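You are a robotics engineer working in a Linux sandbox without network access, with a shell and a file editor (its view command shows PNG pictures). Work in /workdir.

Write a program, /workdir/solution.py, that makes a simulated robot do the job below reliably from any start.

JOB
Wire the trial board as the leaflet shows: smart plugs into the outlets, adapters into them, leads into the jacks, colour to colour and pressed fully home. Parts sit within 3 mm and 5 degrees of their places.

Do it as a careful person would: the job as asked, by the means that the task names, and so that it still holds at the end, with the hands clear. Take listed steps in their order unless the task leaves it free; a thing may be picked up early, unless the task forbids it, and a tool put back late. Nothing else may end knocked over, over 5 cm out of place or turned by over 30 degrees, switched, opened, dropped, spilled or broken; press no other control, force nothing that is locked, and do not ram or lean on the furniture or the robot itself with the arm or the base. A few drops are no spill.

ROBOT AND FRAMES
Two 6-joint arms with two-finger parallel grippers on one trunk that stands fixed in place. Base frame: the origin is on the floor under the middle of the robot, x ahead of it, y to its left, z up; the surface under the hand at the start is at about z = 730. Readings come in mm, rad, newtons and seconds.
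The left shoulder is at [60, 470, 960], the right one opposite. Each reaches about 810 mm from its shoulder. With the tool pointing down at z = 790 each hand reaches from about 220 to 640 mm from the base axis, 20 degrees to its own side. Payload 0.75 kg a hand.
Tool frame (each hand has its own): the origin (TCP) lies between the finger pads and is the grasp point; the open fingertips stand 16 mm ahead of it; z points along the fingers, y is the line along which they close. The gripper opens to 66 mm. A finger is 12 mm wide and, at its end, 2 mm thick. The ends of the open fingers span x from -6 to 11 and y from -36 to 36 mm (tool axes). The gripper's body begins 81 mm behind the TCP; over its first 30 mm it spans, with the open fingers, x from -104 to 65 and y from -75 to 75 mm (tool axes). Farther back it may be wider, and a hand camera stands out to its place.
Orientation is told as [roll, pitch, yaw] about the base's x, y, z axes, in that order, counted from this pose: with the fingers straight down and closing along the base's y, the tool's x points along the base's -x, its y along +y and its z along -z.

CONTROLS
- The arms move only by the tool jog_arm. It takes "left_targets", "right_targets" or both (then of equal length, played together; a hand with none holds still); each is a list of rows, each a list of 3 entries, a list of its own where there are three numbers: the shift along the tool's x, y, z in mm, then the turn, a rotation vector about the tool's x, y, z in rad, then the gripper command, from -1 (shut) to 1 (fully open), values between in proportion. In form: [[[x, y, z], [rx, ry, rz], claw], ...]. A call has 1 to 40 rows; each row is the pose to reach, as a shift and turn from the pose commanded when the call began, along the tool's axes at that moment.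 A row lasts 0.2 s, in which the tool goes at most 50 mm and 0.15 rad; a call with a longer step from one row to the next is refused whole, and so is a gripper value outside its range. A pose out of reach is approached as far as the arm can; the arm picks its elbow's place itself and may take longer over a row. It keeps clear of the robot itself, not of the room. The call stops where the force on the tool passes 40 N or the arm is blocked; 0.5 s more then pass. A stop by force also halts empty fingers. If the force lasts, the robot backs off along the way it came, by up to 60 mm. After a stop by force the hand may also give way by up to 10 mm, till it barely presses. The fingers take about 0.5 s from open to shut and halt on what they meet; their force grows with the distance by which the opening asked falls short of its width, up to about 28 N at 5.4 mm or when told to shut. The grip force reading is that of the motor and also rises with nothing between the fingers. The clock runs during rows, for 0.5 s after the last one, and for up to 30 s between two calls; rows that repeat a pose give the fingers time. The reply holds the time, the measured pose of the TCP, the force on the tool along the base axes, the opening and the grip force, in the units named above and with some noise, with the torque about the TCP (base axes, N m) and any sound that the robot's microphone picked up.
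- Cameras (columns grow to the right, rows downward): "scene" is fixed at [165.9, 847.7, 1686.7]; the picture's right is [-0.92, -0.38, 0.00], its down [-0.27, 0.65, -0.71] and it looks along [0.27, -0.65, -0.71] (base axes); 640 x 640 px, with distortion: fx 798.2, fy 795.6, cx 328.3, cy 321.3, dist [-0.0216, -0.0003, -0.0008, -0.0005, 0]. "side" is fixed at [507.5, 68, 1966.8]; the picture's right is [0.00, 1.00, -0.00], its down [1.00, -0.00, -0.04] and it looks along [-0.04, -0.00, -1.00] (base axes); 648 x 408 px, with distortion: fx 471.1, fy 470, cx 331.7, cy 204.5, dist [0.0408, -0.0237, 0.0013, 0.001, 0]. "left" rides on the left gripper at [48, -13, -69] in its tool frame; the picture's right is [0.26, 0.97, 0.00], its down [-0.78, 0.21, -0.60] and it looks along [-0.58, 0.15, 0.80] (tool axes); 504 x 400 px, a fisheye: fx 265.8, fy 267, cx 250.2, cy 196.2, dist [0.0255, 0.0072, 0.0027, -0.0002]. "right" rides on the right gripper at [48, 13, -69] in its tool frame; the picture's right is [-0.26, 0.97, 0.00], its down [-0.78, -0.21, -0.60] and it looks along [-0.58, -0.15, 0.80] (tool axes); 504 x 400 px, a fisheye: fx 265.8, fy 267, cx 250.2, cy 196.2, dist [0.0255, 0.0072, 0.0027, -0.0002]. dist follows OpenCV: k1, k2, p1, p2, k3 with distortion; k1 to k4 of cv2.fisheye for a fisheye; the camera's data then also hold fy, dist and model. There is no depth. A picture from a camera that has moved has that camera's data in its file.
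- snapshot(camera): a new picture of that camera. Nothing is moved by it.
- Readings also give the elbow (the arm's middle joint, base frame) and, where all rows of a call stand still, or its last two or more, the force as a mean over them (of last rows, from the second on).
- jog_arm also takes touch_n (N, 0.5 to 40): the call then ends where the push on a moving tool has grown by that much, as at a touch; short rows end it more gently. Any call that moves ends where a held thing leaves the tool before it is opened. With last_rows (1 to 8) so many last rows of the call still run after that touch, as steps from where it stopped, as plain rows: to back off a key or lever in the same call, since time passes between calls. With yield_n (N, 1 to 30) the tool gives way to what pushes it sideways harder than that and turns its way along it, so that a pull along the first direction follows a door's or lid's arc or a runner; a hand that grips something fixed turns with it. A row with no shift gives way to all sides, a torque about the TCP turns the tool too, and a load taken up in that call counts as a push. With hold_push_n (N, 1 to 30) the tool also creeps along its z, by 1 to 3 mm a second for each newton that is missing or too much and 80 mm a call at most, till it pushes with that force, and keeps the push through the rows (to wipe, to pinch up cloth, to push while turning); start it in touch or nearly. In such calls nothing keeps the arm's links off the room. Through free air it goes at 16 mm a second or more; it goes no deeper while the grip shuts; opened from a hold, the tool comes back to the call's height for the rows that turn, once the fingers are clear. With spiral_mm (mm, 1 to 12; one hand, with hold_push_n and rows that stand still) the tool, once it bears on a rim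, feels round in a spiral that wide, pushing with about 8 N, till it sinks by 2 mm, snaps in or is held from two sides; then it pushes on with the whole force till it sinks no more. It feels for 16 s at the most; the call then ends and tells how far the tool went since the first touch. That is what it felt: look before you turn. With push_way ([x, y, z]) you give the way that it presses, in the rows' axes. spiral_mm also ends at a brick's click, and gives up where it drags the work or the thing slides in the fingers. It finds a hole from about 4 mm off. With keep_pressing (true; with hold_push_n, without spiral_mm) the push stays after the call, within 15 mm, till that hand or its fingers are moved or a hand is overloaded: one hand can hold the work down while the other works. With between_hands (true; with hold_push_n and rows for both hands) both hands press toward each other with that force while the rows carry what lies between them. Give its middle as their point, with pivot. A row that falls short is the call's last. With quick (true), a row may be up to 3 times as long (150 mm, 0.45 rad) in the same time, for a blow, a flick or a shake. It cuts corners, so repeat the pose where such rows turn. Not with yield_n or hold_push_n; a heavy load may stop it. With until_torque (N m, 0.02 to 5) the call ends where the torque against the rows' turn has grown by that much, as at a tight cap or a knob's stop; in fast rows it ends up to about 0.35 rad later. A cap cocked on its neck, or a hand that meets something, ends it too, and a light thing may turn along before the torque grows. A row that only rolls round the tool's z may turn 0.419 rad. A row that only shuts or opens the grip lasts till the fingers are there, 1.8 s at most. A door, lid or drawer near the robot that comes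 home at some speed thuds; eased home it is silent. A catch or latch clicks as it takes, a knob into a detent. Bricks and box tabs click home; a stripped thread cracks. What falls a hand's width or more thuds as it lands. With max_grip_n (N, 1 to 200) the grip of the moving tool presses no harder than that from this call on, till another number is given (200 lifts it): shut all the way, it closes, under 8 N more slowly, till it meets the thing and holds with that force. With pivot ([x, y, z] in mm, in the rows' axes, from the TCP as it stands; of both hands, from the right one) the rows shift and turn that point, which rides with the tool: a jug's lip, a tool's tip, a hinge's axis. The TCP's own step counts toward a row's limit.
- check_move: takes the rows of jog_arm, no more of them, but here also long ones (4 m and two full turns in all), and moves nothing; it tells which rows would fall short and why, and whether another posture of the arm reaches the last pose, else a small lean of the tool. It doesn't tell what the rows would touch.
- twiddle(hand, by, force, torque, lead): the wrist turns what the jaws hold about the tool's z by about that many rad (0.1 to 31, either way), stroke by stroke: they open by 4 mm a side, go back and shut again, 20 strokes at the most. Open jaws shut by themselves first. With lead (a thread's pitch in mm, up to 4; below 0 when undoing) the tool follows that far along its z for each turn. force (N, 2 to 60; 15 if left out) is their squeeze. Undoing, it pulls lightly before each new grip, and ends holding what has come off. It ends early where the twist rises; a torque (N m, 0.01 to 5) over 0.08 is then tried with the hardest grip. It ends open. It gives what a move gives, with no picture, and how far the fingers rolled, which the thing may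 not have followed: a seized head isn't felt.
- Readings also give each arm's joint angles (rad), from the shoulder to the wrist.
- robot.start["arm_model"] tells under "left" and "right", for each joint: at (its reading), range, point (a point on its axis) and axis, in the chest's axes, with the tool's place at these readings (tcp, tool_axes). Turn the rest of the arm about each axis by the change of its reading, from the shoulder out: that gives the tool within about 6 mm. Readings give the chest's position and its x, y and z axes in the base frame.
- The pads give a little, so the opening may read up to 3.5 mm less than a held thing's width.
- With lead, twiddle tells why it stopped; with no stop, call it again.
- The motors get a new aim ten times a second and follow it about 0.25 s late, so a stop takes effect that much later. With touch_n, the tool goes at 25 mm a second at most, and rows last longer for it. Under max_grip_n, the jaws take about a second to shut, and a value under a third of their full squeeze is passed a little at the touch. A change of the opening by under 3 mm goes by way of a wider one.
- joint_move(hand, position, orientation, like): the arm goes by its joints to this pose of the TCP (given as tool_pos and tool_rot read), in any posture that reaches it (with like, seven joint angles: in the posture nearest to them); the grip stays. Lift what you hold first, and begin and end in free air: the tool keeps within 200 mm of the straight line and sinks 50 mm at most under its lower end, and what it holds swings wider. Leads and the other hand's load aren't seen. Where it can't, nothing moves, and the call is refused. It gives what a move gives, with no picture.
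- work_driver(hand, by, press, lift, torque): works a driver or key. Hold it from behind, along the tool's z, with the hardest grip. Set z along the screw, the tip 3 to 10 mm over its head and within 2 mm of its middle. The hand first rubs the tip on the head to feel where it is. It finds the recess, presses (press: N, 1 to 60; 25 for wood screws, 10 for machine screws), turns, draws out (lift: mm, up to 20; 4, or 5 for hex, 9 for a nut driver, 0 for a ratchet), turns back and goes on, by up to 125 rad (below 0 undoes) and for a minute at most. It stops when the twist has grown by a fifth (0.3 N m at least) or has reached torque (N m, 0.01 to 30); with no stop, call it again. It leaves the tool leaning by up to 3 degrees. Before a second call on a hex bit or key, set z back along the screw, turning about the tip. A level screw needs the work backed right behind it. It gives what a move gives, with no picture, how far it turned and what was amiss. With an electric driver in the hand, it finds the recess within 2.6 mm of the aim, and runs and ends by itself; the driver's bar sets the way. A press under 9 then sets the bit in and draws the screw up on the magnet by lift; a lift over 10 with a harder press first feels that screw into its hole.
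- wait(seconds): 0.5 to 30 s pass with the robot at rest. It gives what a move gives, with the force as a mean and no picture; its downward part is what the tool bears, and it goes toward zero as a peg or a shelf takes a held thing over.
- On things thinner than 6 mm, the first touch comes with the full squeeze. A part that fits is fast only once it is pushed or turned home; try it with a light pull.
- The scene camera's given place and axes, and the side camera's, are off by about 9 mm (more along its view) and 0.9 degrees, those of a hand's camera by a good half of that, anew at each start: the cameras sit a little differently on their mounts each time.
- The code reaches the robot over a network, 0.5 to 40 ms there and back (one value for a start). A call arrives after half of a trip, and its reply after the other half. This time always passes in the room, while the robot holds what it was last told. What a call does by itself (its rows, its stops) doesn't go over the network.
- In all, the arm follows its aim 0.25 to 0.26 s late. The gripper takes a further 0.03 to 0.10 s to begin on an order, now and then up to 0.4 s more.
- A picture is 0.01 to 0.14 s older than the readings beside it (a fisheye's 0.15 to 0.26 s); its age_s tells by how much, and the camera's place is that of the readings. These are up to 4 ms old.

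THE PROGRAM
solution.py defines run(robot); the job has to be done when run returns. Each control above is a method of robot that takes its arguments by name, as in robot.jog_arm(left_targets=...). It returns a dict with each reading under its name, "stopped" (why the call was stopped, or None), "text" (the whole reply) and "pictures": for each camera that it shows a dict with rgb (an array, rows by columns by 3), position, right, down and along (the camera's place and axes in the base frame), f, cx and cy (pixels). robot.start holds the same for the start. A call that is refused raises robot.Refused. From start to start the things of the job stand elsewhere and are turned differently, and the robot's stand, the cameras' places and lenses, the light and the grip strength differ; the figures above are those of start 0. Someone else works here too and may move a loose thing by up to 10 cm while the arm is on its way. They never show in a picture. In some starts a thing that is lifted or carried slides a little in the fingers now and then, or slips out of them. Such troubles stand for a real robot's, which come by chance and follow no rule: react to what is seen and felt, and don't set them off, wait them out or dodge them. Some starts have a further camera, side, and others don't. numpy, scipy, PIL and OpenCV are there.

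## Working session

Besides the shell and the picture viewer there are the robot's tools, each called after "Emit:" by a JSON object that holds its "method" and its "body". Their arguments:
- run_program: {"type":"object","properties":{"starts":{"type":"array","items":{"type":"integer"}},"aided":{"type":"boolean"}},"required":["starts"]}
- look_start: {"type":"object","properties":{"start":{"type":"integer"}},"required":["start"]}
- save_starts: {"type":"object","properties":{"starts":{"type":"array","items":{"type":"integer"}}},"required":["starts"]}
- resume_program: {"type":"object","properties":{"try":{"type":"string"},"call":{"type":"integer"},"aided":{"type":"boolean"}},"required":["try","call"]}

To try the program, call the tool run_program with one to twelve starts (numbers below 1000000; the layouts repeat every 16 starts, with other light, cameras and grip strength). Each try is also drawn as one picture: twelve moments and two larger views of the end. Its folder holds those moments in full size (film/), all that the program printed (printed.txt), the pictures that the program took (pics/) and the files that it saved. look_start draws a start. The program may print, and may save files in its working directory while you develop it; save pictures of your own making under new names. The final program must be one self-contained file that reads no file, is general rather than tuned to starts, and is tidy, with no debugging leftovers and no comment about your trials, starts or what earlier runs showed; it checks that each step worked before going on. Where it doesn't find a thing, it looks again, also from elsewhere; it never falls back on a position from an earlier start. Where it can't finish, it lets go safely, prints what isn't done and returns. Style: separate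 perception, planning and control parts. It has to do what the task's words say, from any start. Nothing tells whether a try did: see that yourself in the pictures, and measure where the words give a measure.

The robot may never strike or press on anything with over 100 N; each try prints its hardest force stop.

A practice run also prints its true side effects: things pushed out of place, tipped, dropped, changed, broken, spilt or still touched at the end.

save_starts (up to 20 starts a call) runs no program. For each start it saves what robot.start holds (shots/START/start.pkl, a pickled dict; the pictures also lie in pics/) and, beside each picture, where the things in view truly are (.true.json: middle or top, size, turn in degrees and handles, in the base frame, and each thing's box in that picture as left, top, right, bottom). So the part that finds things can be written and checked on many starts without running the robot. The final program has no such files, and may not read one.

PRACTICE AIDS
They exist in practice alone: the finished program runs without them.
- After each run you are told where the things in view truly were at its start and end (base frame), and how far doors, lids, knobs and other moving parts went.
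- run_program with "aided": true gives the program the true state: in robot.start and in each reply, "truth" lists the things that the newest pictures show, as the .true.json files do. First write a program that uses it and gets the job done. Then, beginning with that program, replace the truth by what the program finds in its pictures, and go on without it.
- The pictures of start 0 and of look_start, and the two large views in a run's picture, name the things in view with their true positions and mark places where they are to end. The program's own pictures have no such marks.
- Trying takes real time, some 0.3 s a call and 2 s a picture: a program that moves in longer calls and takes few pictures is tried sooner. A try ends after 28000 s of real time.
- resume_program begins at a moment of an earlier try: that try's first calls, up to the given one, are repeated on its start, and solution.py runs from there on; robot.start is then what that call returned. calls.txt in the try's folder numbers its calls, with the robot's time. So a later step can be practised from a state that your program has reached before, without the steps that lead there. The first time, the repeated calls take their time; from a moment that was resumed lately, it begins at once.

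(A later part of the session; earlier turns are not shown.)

View /workdir/v/all_scene.png

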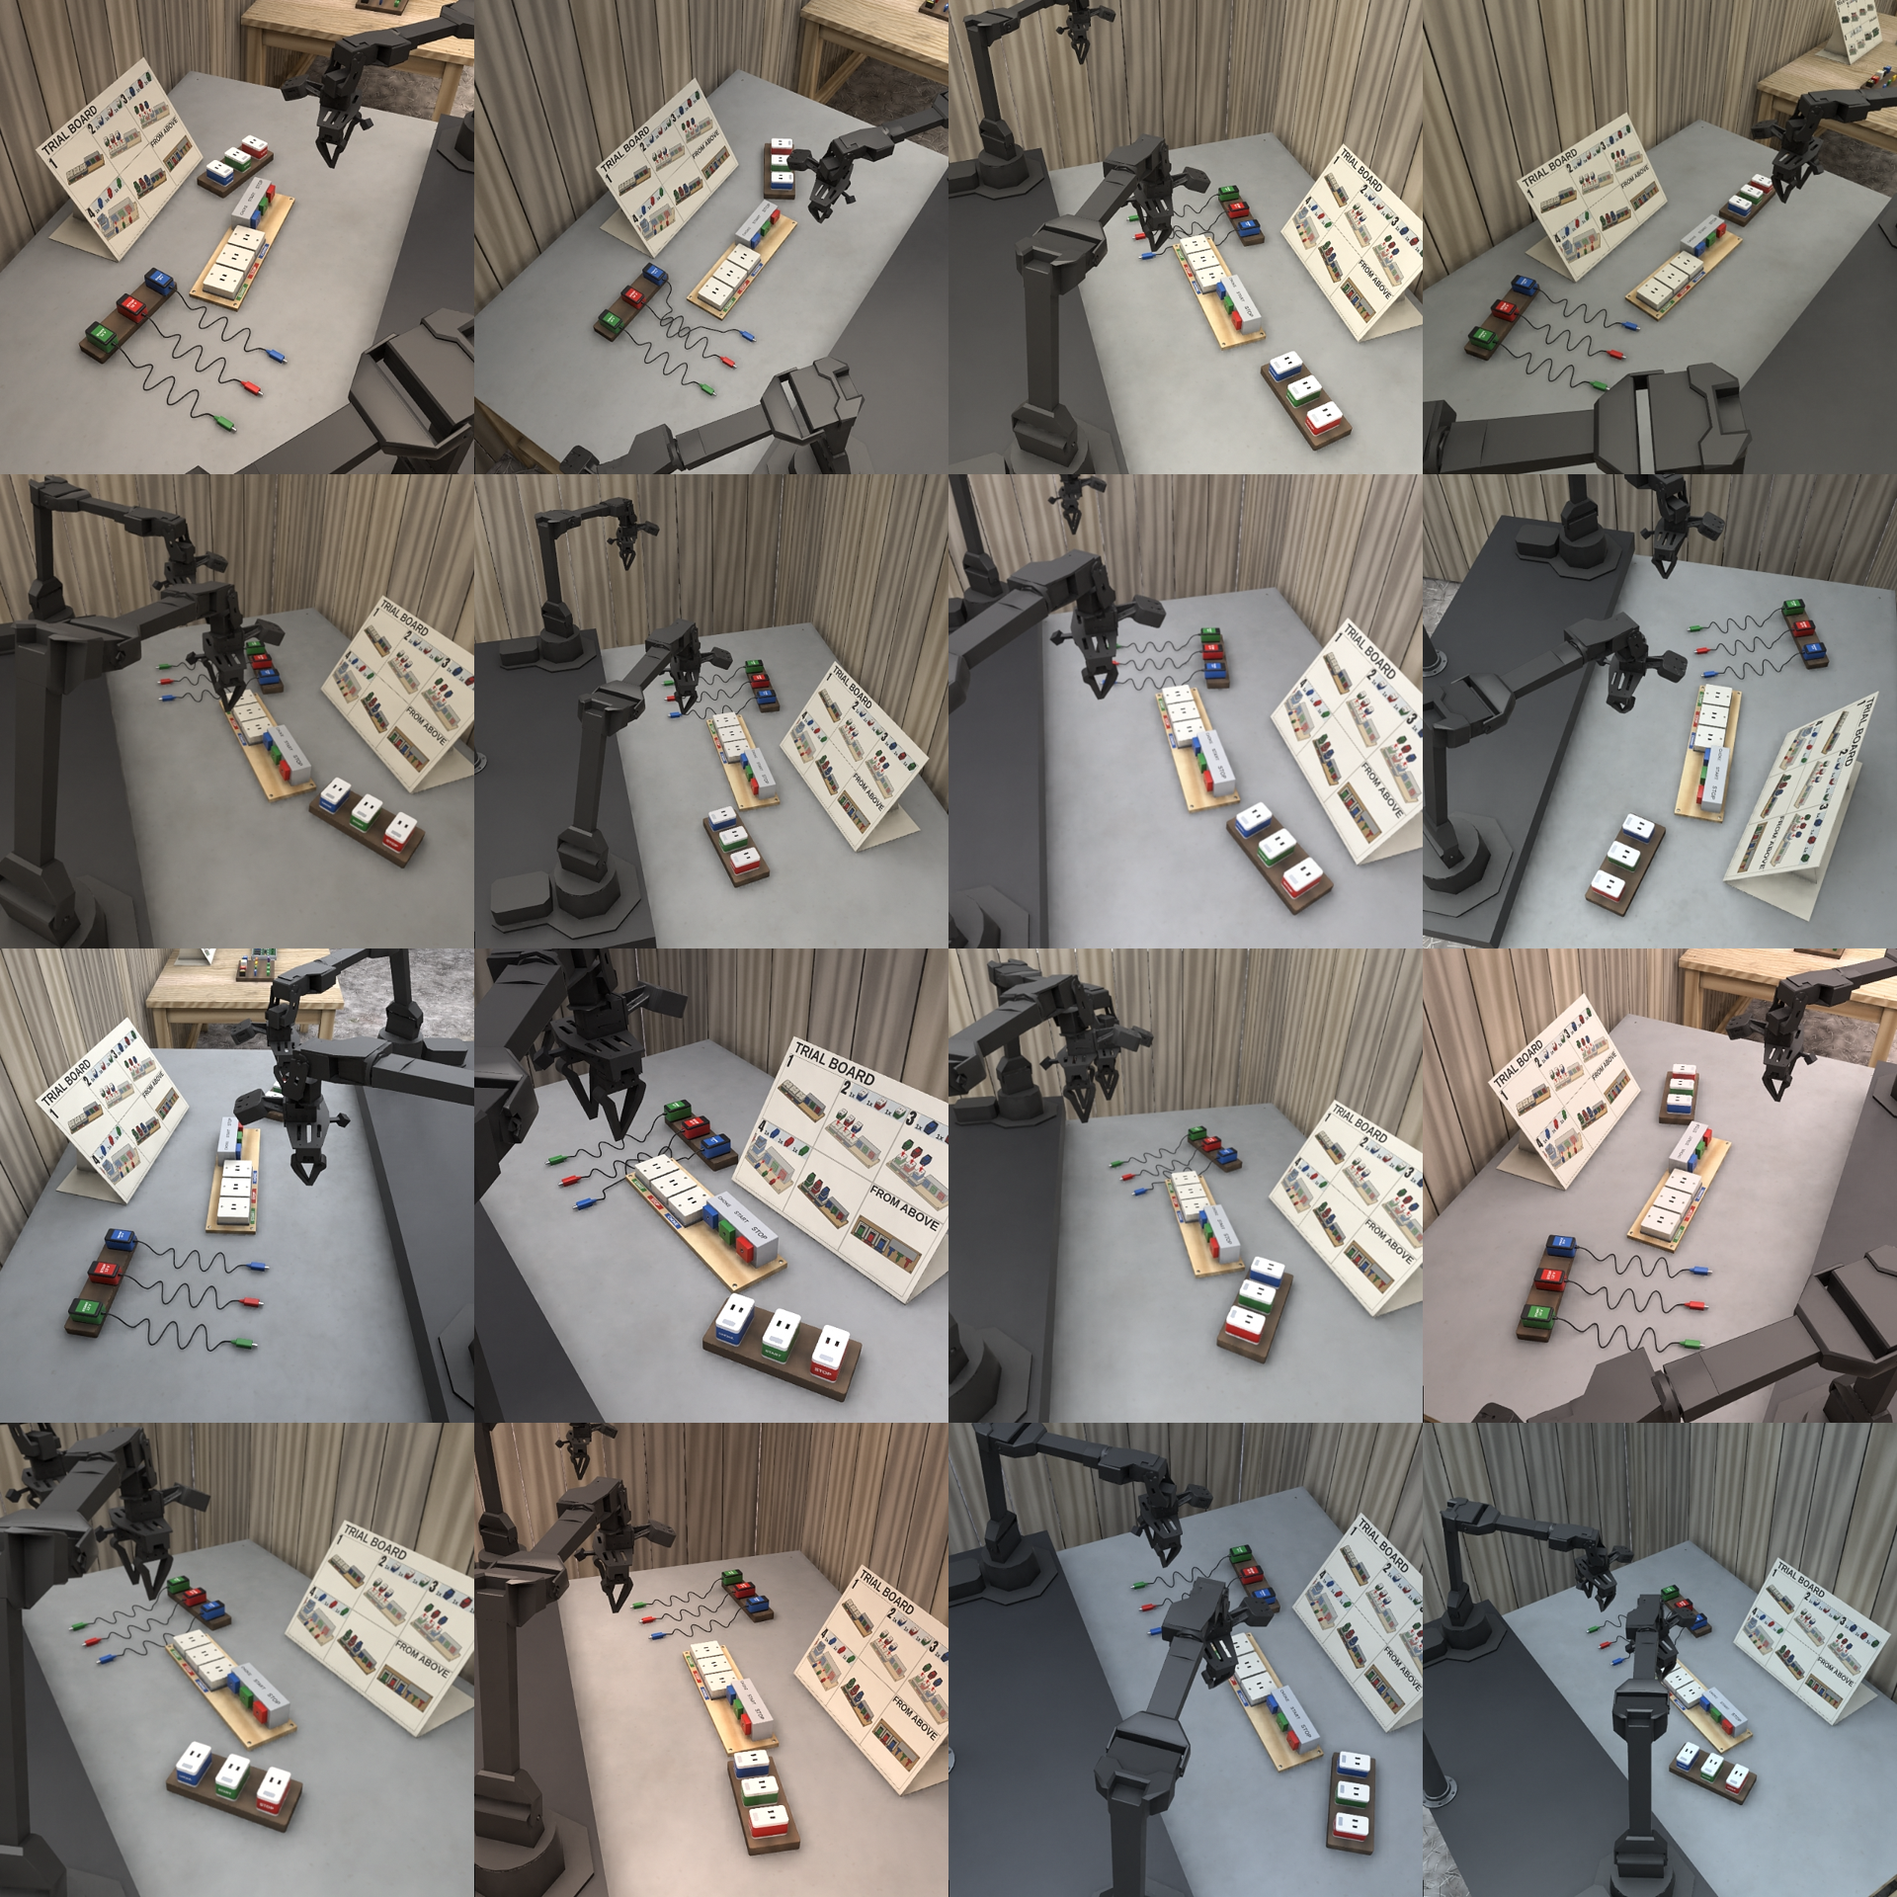

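View /workdir/v/all_side.png

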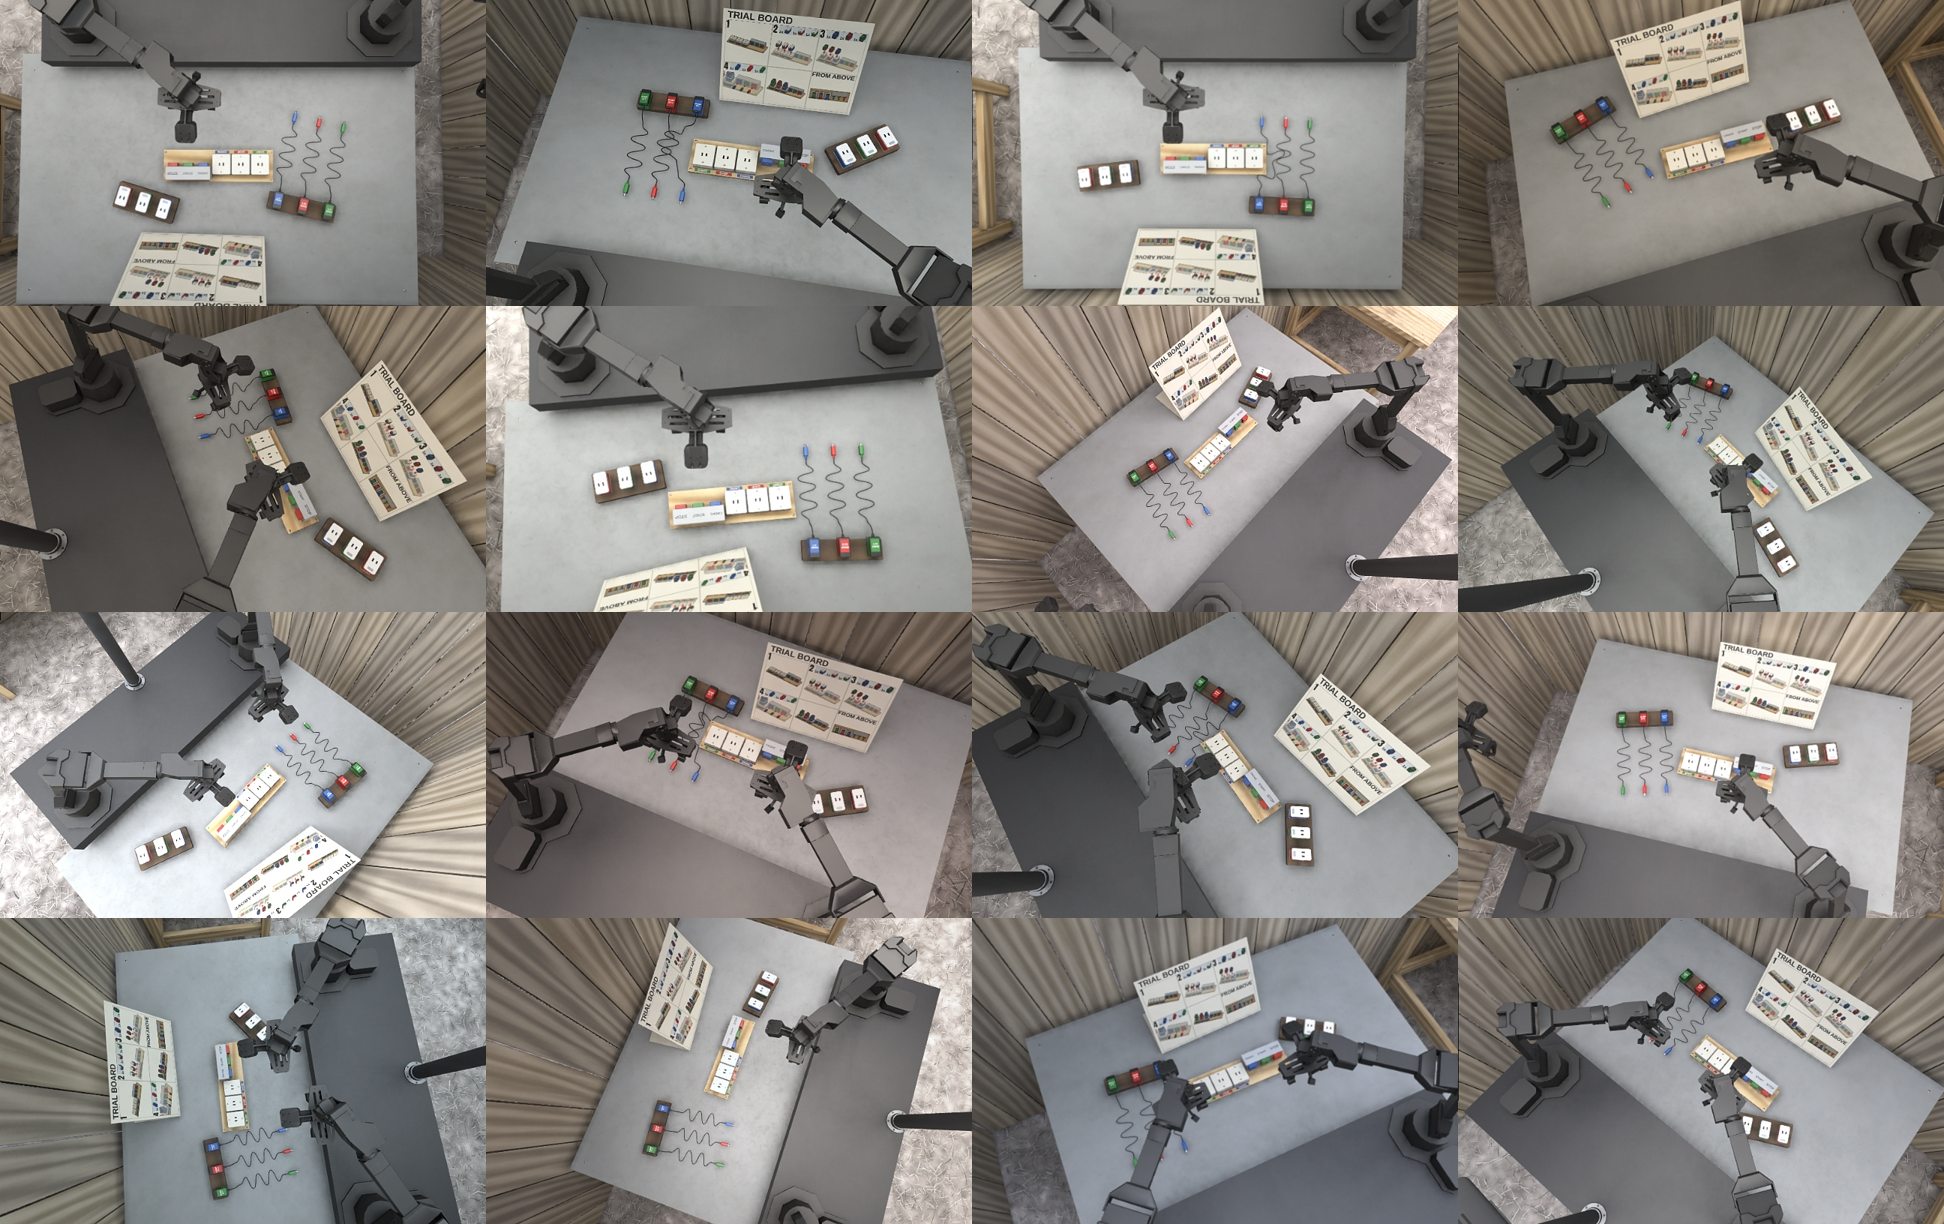

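View /workdir/v/a.png

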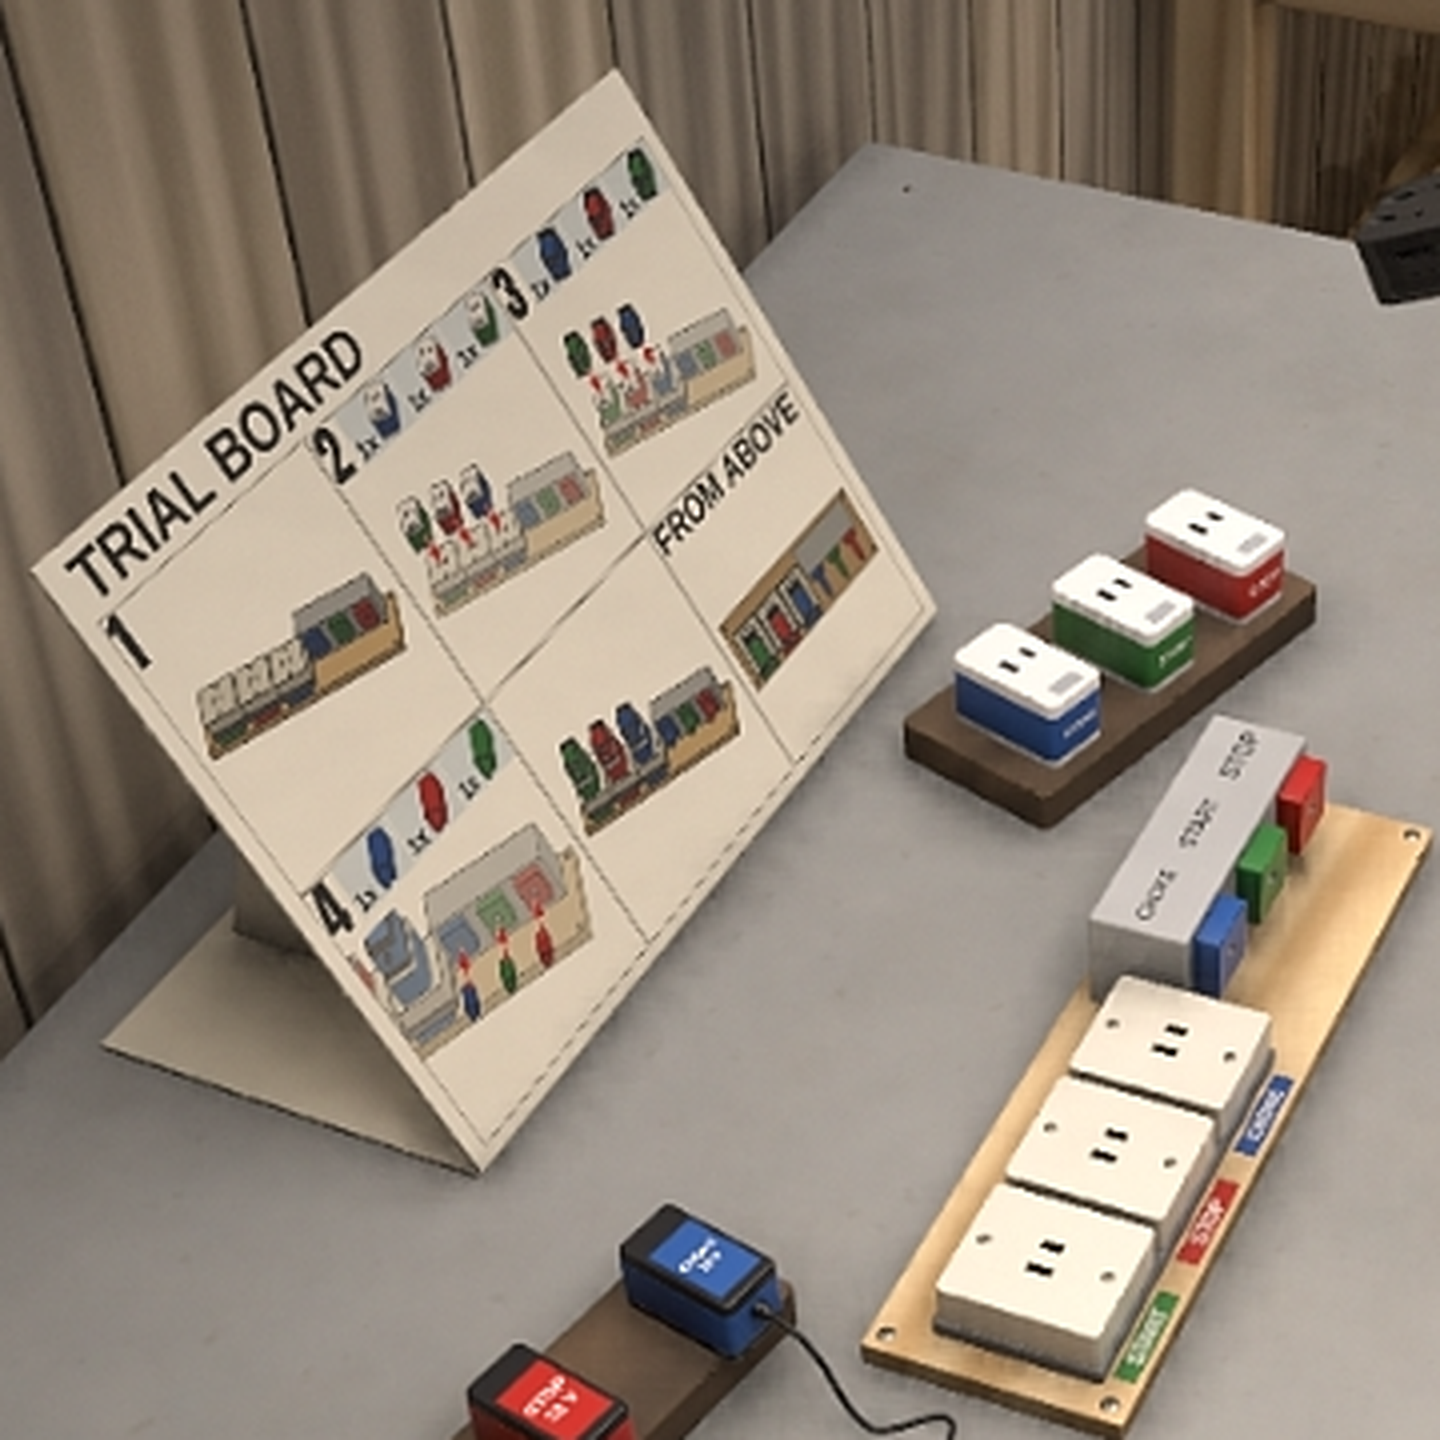

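```bash
cd /workdir; python3 -c "
import json,pickle,glob
for i in range(16):
    T={}
    for f in glob.glob(f'shots/{i}/pics/*.true.json'):
        for t in json.load(open(f))['things']: T[t['name']]=t
    s=pickle.load(open(f'shots/{i}/start.pkl','rb'))
    print(i,'L',s['left_tool_pos'],'R',s['right_tool_pos'],s['chest position'],s['arm_model']['left']['point'][1])
    print('   ',' | '.join(f\"{n[0]}{n.split()[1][0]} {[int(c) for c in t['centre']]} {t.get('yaw')}\" for n,t in sorted(T.items()) if 'lead' not in n and n[0] in 'bg'))
    print('    scene',s['pictures']['scene']['position'],s['pictures']['scene']['f'],s['pictures']['scene']['rgb'].shape,'hand',[ (s['pictures'][h]['f'],s['pictures'][h]['rgb'].shape, s['pictures'][h]['model']) for h in ('left','right')], set(T)-set(c+' '+k for c in ('red','green','blue') for k in ('smart plug','adapter','barrel plug')))
"
```

```text
0 L [302.9, 737.8, 953.8] R [343.1, -87.0, 1017.9] [0.0, 0.0, 959.9] [60.0, 470.0, 0.0]
    ba [619, 155, 760] -102.0 | bb [343, 216, 736] -102.0 | bs [651, -223, 762] -107.0 | ga [656, 321, 760] -102.0 | gb [379, 382, 736] -102.0 | gs [631, -290, 762] -107.0
    scene [ 165.9  847.7 1686.7] 798.2 (640, 640, 3) hand [(265.8, (400, 504, 3), 'fisheye'), (265.8, (400, 504, 3), 'fisheye')] {'blue adapter lead'}
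1 L [279.6, 757.9, 992.0] R [350.3, -47.9, 964.3] [-0.1, 0.2, 960.0] [60.0, 470.0, 0.0]
    ba [660, 241, 760] -90.0 | bb [377, 242, 736] -90.0 | bs [561, -222, 762] -59.0 | ga [661, 411, 760] -90.0 | gb [377, 412, 736] -90.0 | gs [597, -281, 762] -59.0
    scene [   7.6  895.3 2084.7] 847.9 (640, 640, 3) hand [(265.8, (400, 504, 3), 'fisheye'), (265.8, (400, 504, 3), 'fisheye')] {'blue adapter lead', 'smart plug holder'}
2 L [343.2, 700.4, 1071.4] R [328.1, -132.7, 1033.3] [0.1, -0.1, 960.1] [60.0, 470.0, 0.0]
    ba [662, 111, 760] -92.0 | bb [379, 123, 736] -92.0 | bs [557, -347, 762] -83.0 | ga [669, 281, 760] -92.0 | gb [386, 293, 736] -92.0 | gs [565, -417, 762] -83.0
    scene [  126.9 -1004.7  1771.7] 780.3 (640, 640, 3) hand [(265.8, (400, 504, 3), 'fisheye'), (265.8, (400, 504, 3), 'fisheye')] set()
3 L [314.2, 730.1, 1032.6] R [318.7, -154.7, 1035.3] [0.0, 0.1, 960.1] [60.0, 470.0, 0.0]
    ba [760, 290, 760] -70.0 | bb [493, 195, 736] -70.0 | bs [528, -324, 762] -87.0 | ga [703, 450, 760] -70.0 | gb [436, 355, 736] -70.0 | gs [532, -394, 762] -87.0
    scene [ -12.   690.7 1675.9] 645.2 (640, 640, 3) hand [(265.8, (400, 504, 3), 'fisheye'), (265.8, (400, 504, 3), 'fisheye')] {'smart plug holder'}
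4 L [379.0, 177.4, 992.7] R [391.2, -146.1, 965.2] [-0.0, -0.0, 959.9] [60.0, 470.0, 0.0]
    ba [605, 168, 760] -97.0 | bb [324, 203, 736] -97.0 | bs [576, -291, 762] -60.0 | ga [626, 337, 760] -97.0 | gb [345, 372, 736] -97.0 | gs [611, -352, 762] -60.0
    scene [ 207.9 -803.3 1448. ] 595.1 (640, 640, 3) hand [(265.8, (400, 504, 3), 'fisheye'), (265.8, (400, 504, 3), 'fisheye')] {'green adapter lead', 'red adapter lead', 'adapter holder', 'blue adapter lead', 'smart plug holder'}
5 L [313.5, 729.7, 1007.4] R [340.3, -98.6, 1020.1] [0.0, 0.2, 960.2] [60.0, 470.0, 0.0]
    ba [650, 174, 760] -94.0 | bb [368, 193, 736] -94.0 | bs [397, -281, 762] -82.0 | ga [662, 344, 760] -94.0 | gb [379, 363, 736] -94.0 | gs [406, -350, 762] -82.0
    scene [  130.4 -1296.6  1946.8] 847.9 (640, 640, 3) hand [(265.8, (400, 504, 3), 'fisheye'), (265.8, (400, 504, 3), 'fisheye')] {'blue adapter lead', 'smart plug holder'}
6 L [314.0, 727.3, 973.9] R [321.3, -149.5, 1045.4] [0.0, -0.1, 960.0] [60.0, 470.0, 0.0]
    ba [618, 167, 760] -101.0 | bb [340, 222, 736] -101.0 | bs [566, -306, 762] -72.0 | ga [651, 333, 760] -101.0 | gb [373, 388, 736] -101.0 | gs [588, -373, 762] -72.0
    scene [ 333.7 -766.  1532.3] 632.2 (640, 640, 3) hand [(265.8, (400, 504, 3), 'fisheye'), (265.8, (400, 504, 3), 'fisheye')] set()
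7 L [356.3, 219.7, 1067.6] R [332.3, -122.0, 1001.0] [0.1, 0.0, 960.1] [60.0, 470.0, 0.0]
    ba [735, 293, 760] -68.0 | bb [473, 184, 736] -68.0 | bs [388, -301, 762] -104.0 | ga [670, 450, 760] -68.0 | gb [408, 342, 736] -68.0 | gs [372, -369, 762] -104.0
    scene [ 533.7 -809.1 1944.6] 793.5 (640, 640, 3) hand [(265.8, (400, 504, 3), 'fisheye'), (265.8, (400, 504, 3), 'fisheye')] {'green adapter lead', 'red adapter lead', 'blue adapter lead', 'leaflet', 'smart plug holder'}
8 L [367.0, 200.5, 991.9] R [400.7, -117.8, 964.3] [-0.1, -0.1, 960.0] [60.0, 470.0, 0.0]
    ba [729, 199, 760] -96.0 | bb [447, 230, 736] -96.0 | bs [413, -331, 762] -113.0 | ga [748, 368, 760] -96.0 | gb [466, 399, 736] -96.0 | gs [386, -395, 762] -113.0
    scene [ 433.7  776.  1486.5] 609.4 (640, 640, 3) hand [(265.8, (400, 504, 3), 'fisheye'), (265.8, (400, 504, 3), 'fisheye')] {'green adapter lead', 'red adapter lead', 'blue adapter lead', 'leaflet', 'smart plug holder'}
9 L [326.8, 135.7, 1039.8] R [304.7, -180.5, 1085.2] [-0.1, -0.0, 960.0] [60.0, 470.0, 0.0]
    ba [636, 90, 760] -94.0 | bb [353, 108, 736] -94.0 | bs [410, -302, 762] -59.0 | ga [647, 259, 760] -94.0 | gb [364, 278, 736] -94.0 | gs [446, -362, 762] -59.0
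    scene [  86.7 -744.2 1433.5] 783.1 (640, 640, 3) hand [(265.8, (400, 504, 3), 'fisheye'), (265.8, (400, 504, 3), 'fisheye')] {'green adapter lead', 'red adapter lead', 'adapter holder', 'blue adapter lead', 'smart plug holder'}
10 L [324.2, 143.5, 1022.5] R [272.7, -97.7, 1078.0] [-0.1, 0.0, 959.9] [60.0, 470.0, 0.0]
    ba [648, 188, 760] -72.0 | bb [378, 102, 736] -72.0 | bs [592, -285, 762] -127.0 | ga [596, 350, 760] -72.0 | gb [326, 264, 736] -72.0 | gs [549, -341, 762] -127.0
    scene [ 309.7 -828.8 1377.5] 553.1 (640, 640, 3) hand [(265.8, (400, 504, 3), 'fisheye'), (265.8, (400, 504, 3), 'fisheye')] {'green adapter lead', 'adapter holder', 'red adapter lead', 'blue adapter lead'}
11 L [317.2, 727.0, 1034.4] R [334.9, -115.0, 1025.2] [-0.1, -0.0, 960.1] [60.0, 470.0, 0.0]
    ba [659, 239, 760] -75.0 | bb [386, 164, 736] -75.0 | bs [620, -293, 762] -73.0 | ga [613, 403, 760] -75.0 | gb [340, 328, 736] -75.0 | gs [640, -360, 762] -73.0
    scene [ 165.   856.  1715.2] 811.5 (640, 640, 3) hand [(265.8, (400, 504, 3), 'fisheye'), (265.8, (400, 504, 3), 'fisheye')] set()
12 L [267.4, 113.0, 1064.2] R [340.5, -97.2, 1040.8] [-0.0, 0.1, 959.9] [60.0, 470.0, 0.0]
    ba [603, 190, 760] -84.0 | bb [322, 162, 736] -84.0 | bs [344, -247, 762] -54.0 | ga [587, 359, 760] -84.0 | gb [305, 331, 736] -84.0 | gs [386, -303, 762] -54.0
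    scene [ 118.9 -754.5 1379.1] 664.3 (640, 640, 3) hand [(265.8, (400, 504, 3), 'fisheye'), (265.8, (400, 504, 3), 'fisheye')] {'green adapter lead', 'smart plug holder', 'red adapter lead', 'blue adapter lead'}
13 L [302.6, 740.3, 1022.7] R [278.4, -80.3, 1048.9] [0.1, -0.1, 959.9] [60.0, 470.0, 0.0]
    ba [693, 267, 760] -84.0 | bb [411, 236, 736] -84.0 | bs [479, -304, 762] -97.0 | ga [675, 436, 760] -84.0 | gb [393, 405, 736] -84.0 | gs [470, -373, 762] -97.0
    scene [  170.5 -1071.8  1602.7] 820.0 (640, 640, 3) hand [(265.8, (400, 504, 3), 'fisheye'), (265.8, (400, 504, 3), 'fisheye')] set()
14 L [364.4, 205.8, 1028.8] R [327.1, -135.8, 1045.6] [0.1, 0.0, 960.1] [60.0, 470.0, 0.0]
    ba [631, 215, 760] -95.0 | bb [348, 237, 736] -95.0 | bs [597, -294, 762] -123.0 | ga [644, 384, 760] -95.0 | gb [362, 406, 736] -95.0 | gs [559, -352, 762] -123.0
    scene [  71.8 -747.1 1941.9] 847.9 (640, 640, 3) hand [(265.8, (400, 504, 3), 'fisheye'), (265.8, (400, 504, 3), 'fisheye')] {'green adapter lead', 'red adapter lead', 'adapter holder', 'blue adapter lead', 'smart plug holder'}
15 L [359.5, 213.2, 1005.7] R [338.7, -101.2, 1016.3] [-0.0, 0.0, 960.0] [60.0, 470.0, 0.0]
    ba [693, 199, 760] -94.0 | bb [410, 219, 736] -94.0 | bs [363, -212, 762] -64.0 | ga [705, 369, 760] -94.0 | gb [422, 388, 736] -94.0 | gs [393, -275, 762] -64.0
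    scene [-225.6 -979.2 2077.4] 847.9 (640, 640, 3) hand [(265.8, (400, 504, 3), 'fisheye'), (265.8, (400, 504, 3), 'fisheye')] {'green adapter lead', 'red adapter lead', 'adapter holder', 'blue adapter lead', 'smart plug holder'}
```

View /workdir/v/all_right.png

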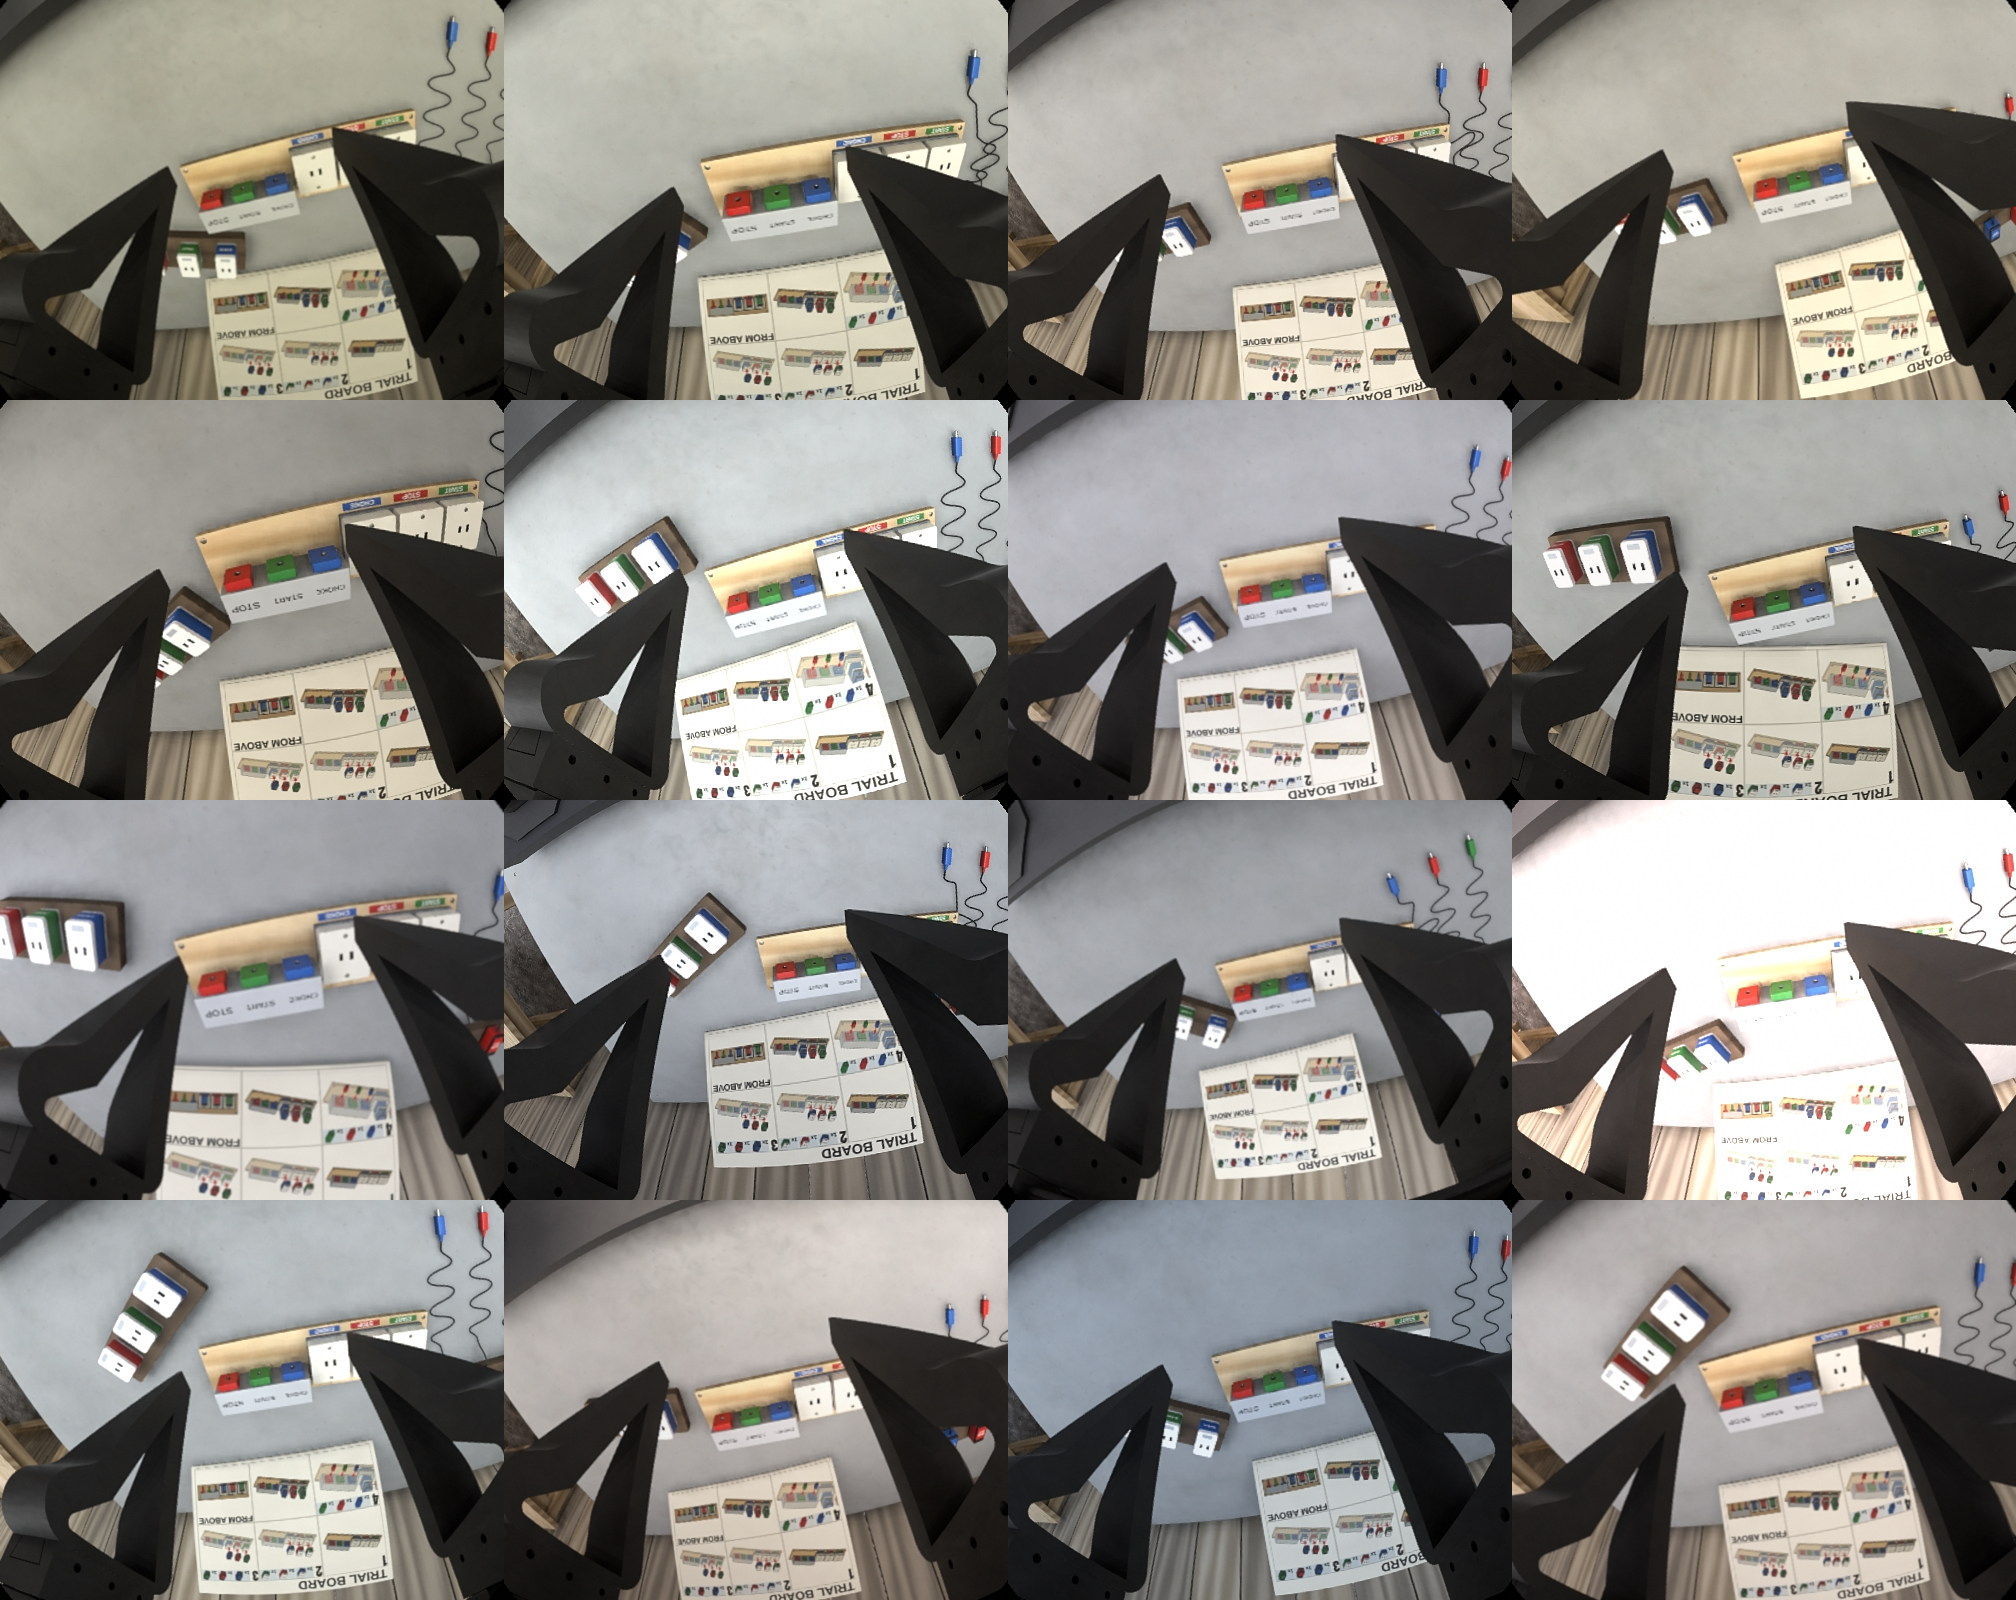

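```bash
cd /workdir; python3 -c "
import json,pickle,glob
import numpy as np
from scipy.spatial.transform import Rotation as Ro
for i in (4,7,9):
    T={}
    for f in glob.glob(f'shots/{i}/pics/*.true.json'):
        for t in json.load(open(f))['things']: T[t['name']]=t
    for n,t in T.items():
        if 'holder' in n or 'leaflet' in n: print(i,t)
R0=np.diag([-1,1,-1.])
for i in range(16):
    s=pickle.load(open(f'shots/{i}/start.pkl','rb'))
    for h in ('left','right'):
        R=Ro.from_euler('xyz',s[h+'_tool_rot']).as_matrix()@R0
        p=s['pictures'][h]
        print(i,h,np.round(R.T@(p['position']-s[h+'_tool_pos']),1),np.round(R.T@p['along'],3),np.round(R.T@p['right'],3),p['cx'],p['cy'],p['f'])
"
```

```text
4 {'name': 'adapter holder', 'centre': [628.0, 251.0, 740.0], 'size': [230.0, 60.0, 21.0], 'yaw': -97.0, 'tilt': 0, 'foot_top_z': [730.0, 751.0], 'box': [167, 191, 311, 253]}
4 {'name': 'smart plug holder', 'centre': [616.0, -349.0, 740.0], 'size': [210.0, 90.0, 21.0], 'yaw': -60.0, 'tilt': 0, 'foot_top_z': [730.0, 751.0], 'box': [-65, 122, -42, 152]}
7 {'name': 'smart plug holder', 'centre': [377.0, -370.0, 740.0], 'size': [210.0, 90.0, 21.0], 'yaw': -104.0, 'tilt': 0, 'foot_top_z': [730.0, 751.0], 'box': [-58, 0, 20, 104]}
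7 {'name': 'leaflet', 'centre': [730.0, -191.0, 863.0], 'size': [420.0, 193.0, 265.0], 'yaw': -105.0, 'tilt': 0, 'foot_top_z': [730.0, 995.0], 'box': [-57, 122, 148, 360]}
9 {'name': 'smart plug holder', 'centre': [450.0, -359.0, 740.0], 'size': [210.0, 90.0, 21.0], 'yaw': -59.0, 'tilt': 0, 'foot_top_z': [730.0, 751.0], 'box': [-57, 52, 29, 157]}
9 {'name': 'adapter holder', 'centre': [654.0, 174.0, 740.0], 'size': [230.0, 60.0, 21.0], 'yaw': -94.0, 'tilt': 0, 'foot_top_z': [730.0, 751.0], 'box': [165, 221, 286, 269]}
0 left [ 48.  -11.6 -67.8] [-0.578  0.154  0.802] [ 0.258  0.966 -0.   ] 250.2 196.2 265.8
0 right [ 47.   12.9 -69. ] [-0.578 -0.151  0.802] [-0.255  0.967 -0.002] 250.2 196.2 265.8
1 left [ 48.1 -11.4 -67.7] [-0.577  0.151  0.803] [0.256 0.967 0.002] 250.2 196.2 265.8
1 right [ 46.9  12.6 -69.5] [-0.576 -0.155  0.802] [-0.256  0.967  0.002] 250.2 196.2 265.8
2 left [ 47.5 -11.6 -67.9] [-0.577  0.151  0.803] [0.257 0.967 0.002] 250.2 196.2 265.8
2 right [ 47.3  12.5 -69.4] [-0.576 -0.155  0.802] [-0.256  0.967  0.002] 250.2 196.2 265.8
3 left [ 48.7 -12.8 -67.5] [-0.578  0.153  0.802] [ 0.255  0.967 -0.001] 250.2 196.2 265.8
3 right [ 48.   13.3 -69.8] [-0.578 -0.15   0.802] [-0.255  0.967 -0.003] 250.2 196.2 265.8
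4 left [ 48.3 -13.3 -67.9] [-0.577  0.153  0.803] [ 0.256  0.967 -0.   ] 250.2 196.2 265.8
4 right [ 47.9  13.4 -69.8] [-0.576 -0.153  0.803] [-0.256  0.967  0.001] 250.2 196.2 265.8
5 left [ 47.2 -12.6 -68. ] [-0.578  0.153  0.802] [0.258 0.966 0.001] 250.2 196.2 265.8
5 right [ 48.4  12.4 -69.5] [-0.578 -0.153  0.802] [-0.254  0.967  0.001] 250.2 196.2 265.8
6 left [ 46.7 -12.6 -67.9] [-0.577  0.15   0.803] [0.253 0.967 0.001] 250.2 196.2 265.8
6 right [ 48.   11.9 -69.6] [-0.578 -0.155  0.801] [-0.258  0.966  0.001] 250.2 196.2 265.8
7 left [ 48.5 -12.2 -67.8] [-0.578  0.153  0.802] [ 0.256  0.967 -0.   ] 250.2 196.2 265.8
7 right [ 47.3  12.9 -69.5] [-0.577 -0.152  0.803] [-0.255  0.967 -0.001] 250.2 196.2 265.8
8 left [ 48.6 -12.8 -68. ] [-0.577  0.152  0.803] [0.256 0.967 0.   ] 250.2 196.2 265.8
8 right [ 47.3  13.5 -69.7] [-0.578 -0.154  0.802] [-0.256  0.967  0.001] 250.2 196.2 265.8
9 left [ 48.4 -12.1 -68.3] [-0.577  0.152  0.803] [0.256 0.967 0.001] 250.2 196.2 265.8
9 right [ 47.5  13.  -69.5] [-0.578 -0.152  0.802] [-0.256  0.967 -0.001] 250.2 196.2 265.8
10 left [ 48.5 -13.  -68. ] [-0.576  0.152  0.803] [0.256 0.967 0.   ] 250.2 196.2 265.8
10 right [ 47.8  13.4 -69.4] [-0.577 -0.154  0.802] [-0.257  0.966  0.001] 250.2 196.2 265.8
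11 left [ 48.6 -12.4 -67.6] [-0.576  0.152  0.803] [0.256 0.967 0.001] 250.2 196.2 265.8
11 right [ 47.9  13.5 -69.5] [-0.577 -0.153  0.802] [-0.256  0.967  0.001] 250.2 196.2 265.8
12 left [ 47.3 -12.6 -68.1] [-0.577  0.153  0.802] [0.256 0.967 0.   ] 250.2 196.2 265.8
12 right [ 48.   12.3 -69.6] [-0.577 -0.153  0.802] [-0.257  0.967  0.   ] 250.2 196.2 265.8
13 left [ 47.1 -12.1 -68.1] [-0.578  0.152  0.801] [0.256 0.967 0.001] 250.2 196.2 265.8
13 right [ 47.3  12.2 -69.5] [-0.578 -0.152  0.802] [-0.256  0.967 -0.001] 250.2 196.2 265.8
14 left [ 47.  -12.6 -68.1] [-0.577  0.153  0.803] [ 0.256  0.967 -0.   ] 250.2 196.2 265.8
14 right [ 47.8  11.9 -69.5] [-0.577 -0.151  0.803] [-0.255  0.967 -0.001] 250.2 196.2 265.8
15 left [ 47.2 -11.4 -67.7] [-0.578  0.152  0.802] [0.256 0.967 0.001] 250.2 196.2 265.8
15 right [ 47.   12.2 -69.3] [-0.578 -0.153  0.801] [-0.256  0.967  0.001] 250.2 196.2 265.8
```

Emit:
{"method": "look_start", "body": {"start": 9}}

```text
t: 0.0
left_tool_pos: [326.8, 135.7, 1039.8]
left_tool_rot: [0.009, 0.007, -0.002]
left_force: [0.1, -0.2, 0.0]
left_moment: [-0.03, -0.02, -0.04]
left_finger_gap: 66.0
left_grip_force: 0.1
left_joint angles: [0.895, 0.243, 0.0, 1.319, 0.002, 1.592, 0.894]
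left_elbow: [140.8, 370.9, 1234.6]
right_tool_pos: [304.7, -180.5, 1085.2]
right_tool_rot: [-0.009, 0.005, 0.0]
right_force: [0.8, 1.0, 1.7]
right_moment: [-0.05, -0.02, -0.01]
right_finger_gap: 65.9
right_grip_force: 0.0
right_joint angles: [0.869, 0.077, 0.0, 1.393, -0.002, 1.682, 0.867]
right_elbow: [113.1, -404.8, 1253.2]
chest position: [-0.1, -0.0, 960.0]
chest axes: [[1.0, 0.0, 0.0], [0.0, 1.0, 0.0], [0.0, 0.0, 1.0]]
pictures: runs/002_start9/pics/000_scene.png, runs/002_start9/pics/000_right.png, runs/002_start9/pics/000_left.png, runs/002_start9/pics/000_side.png
```

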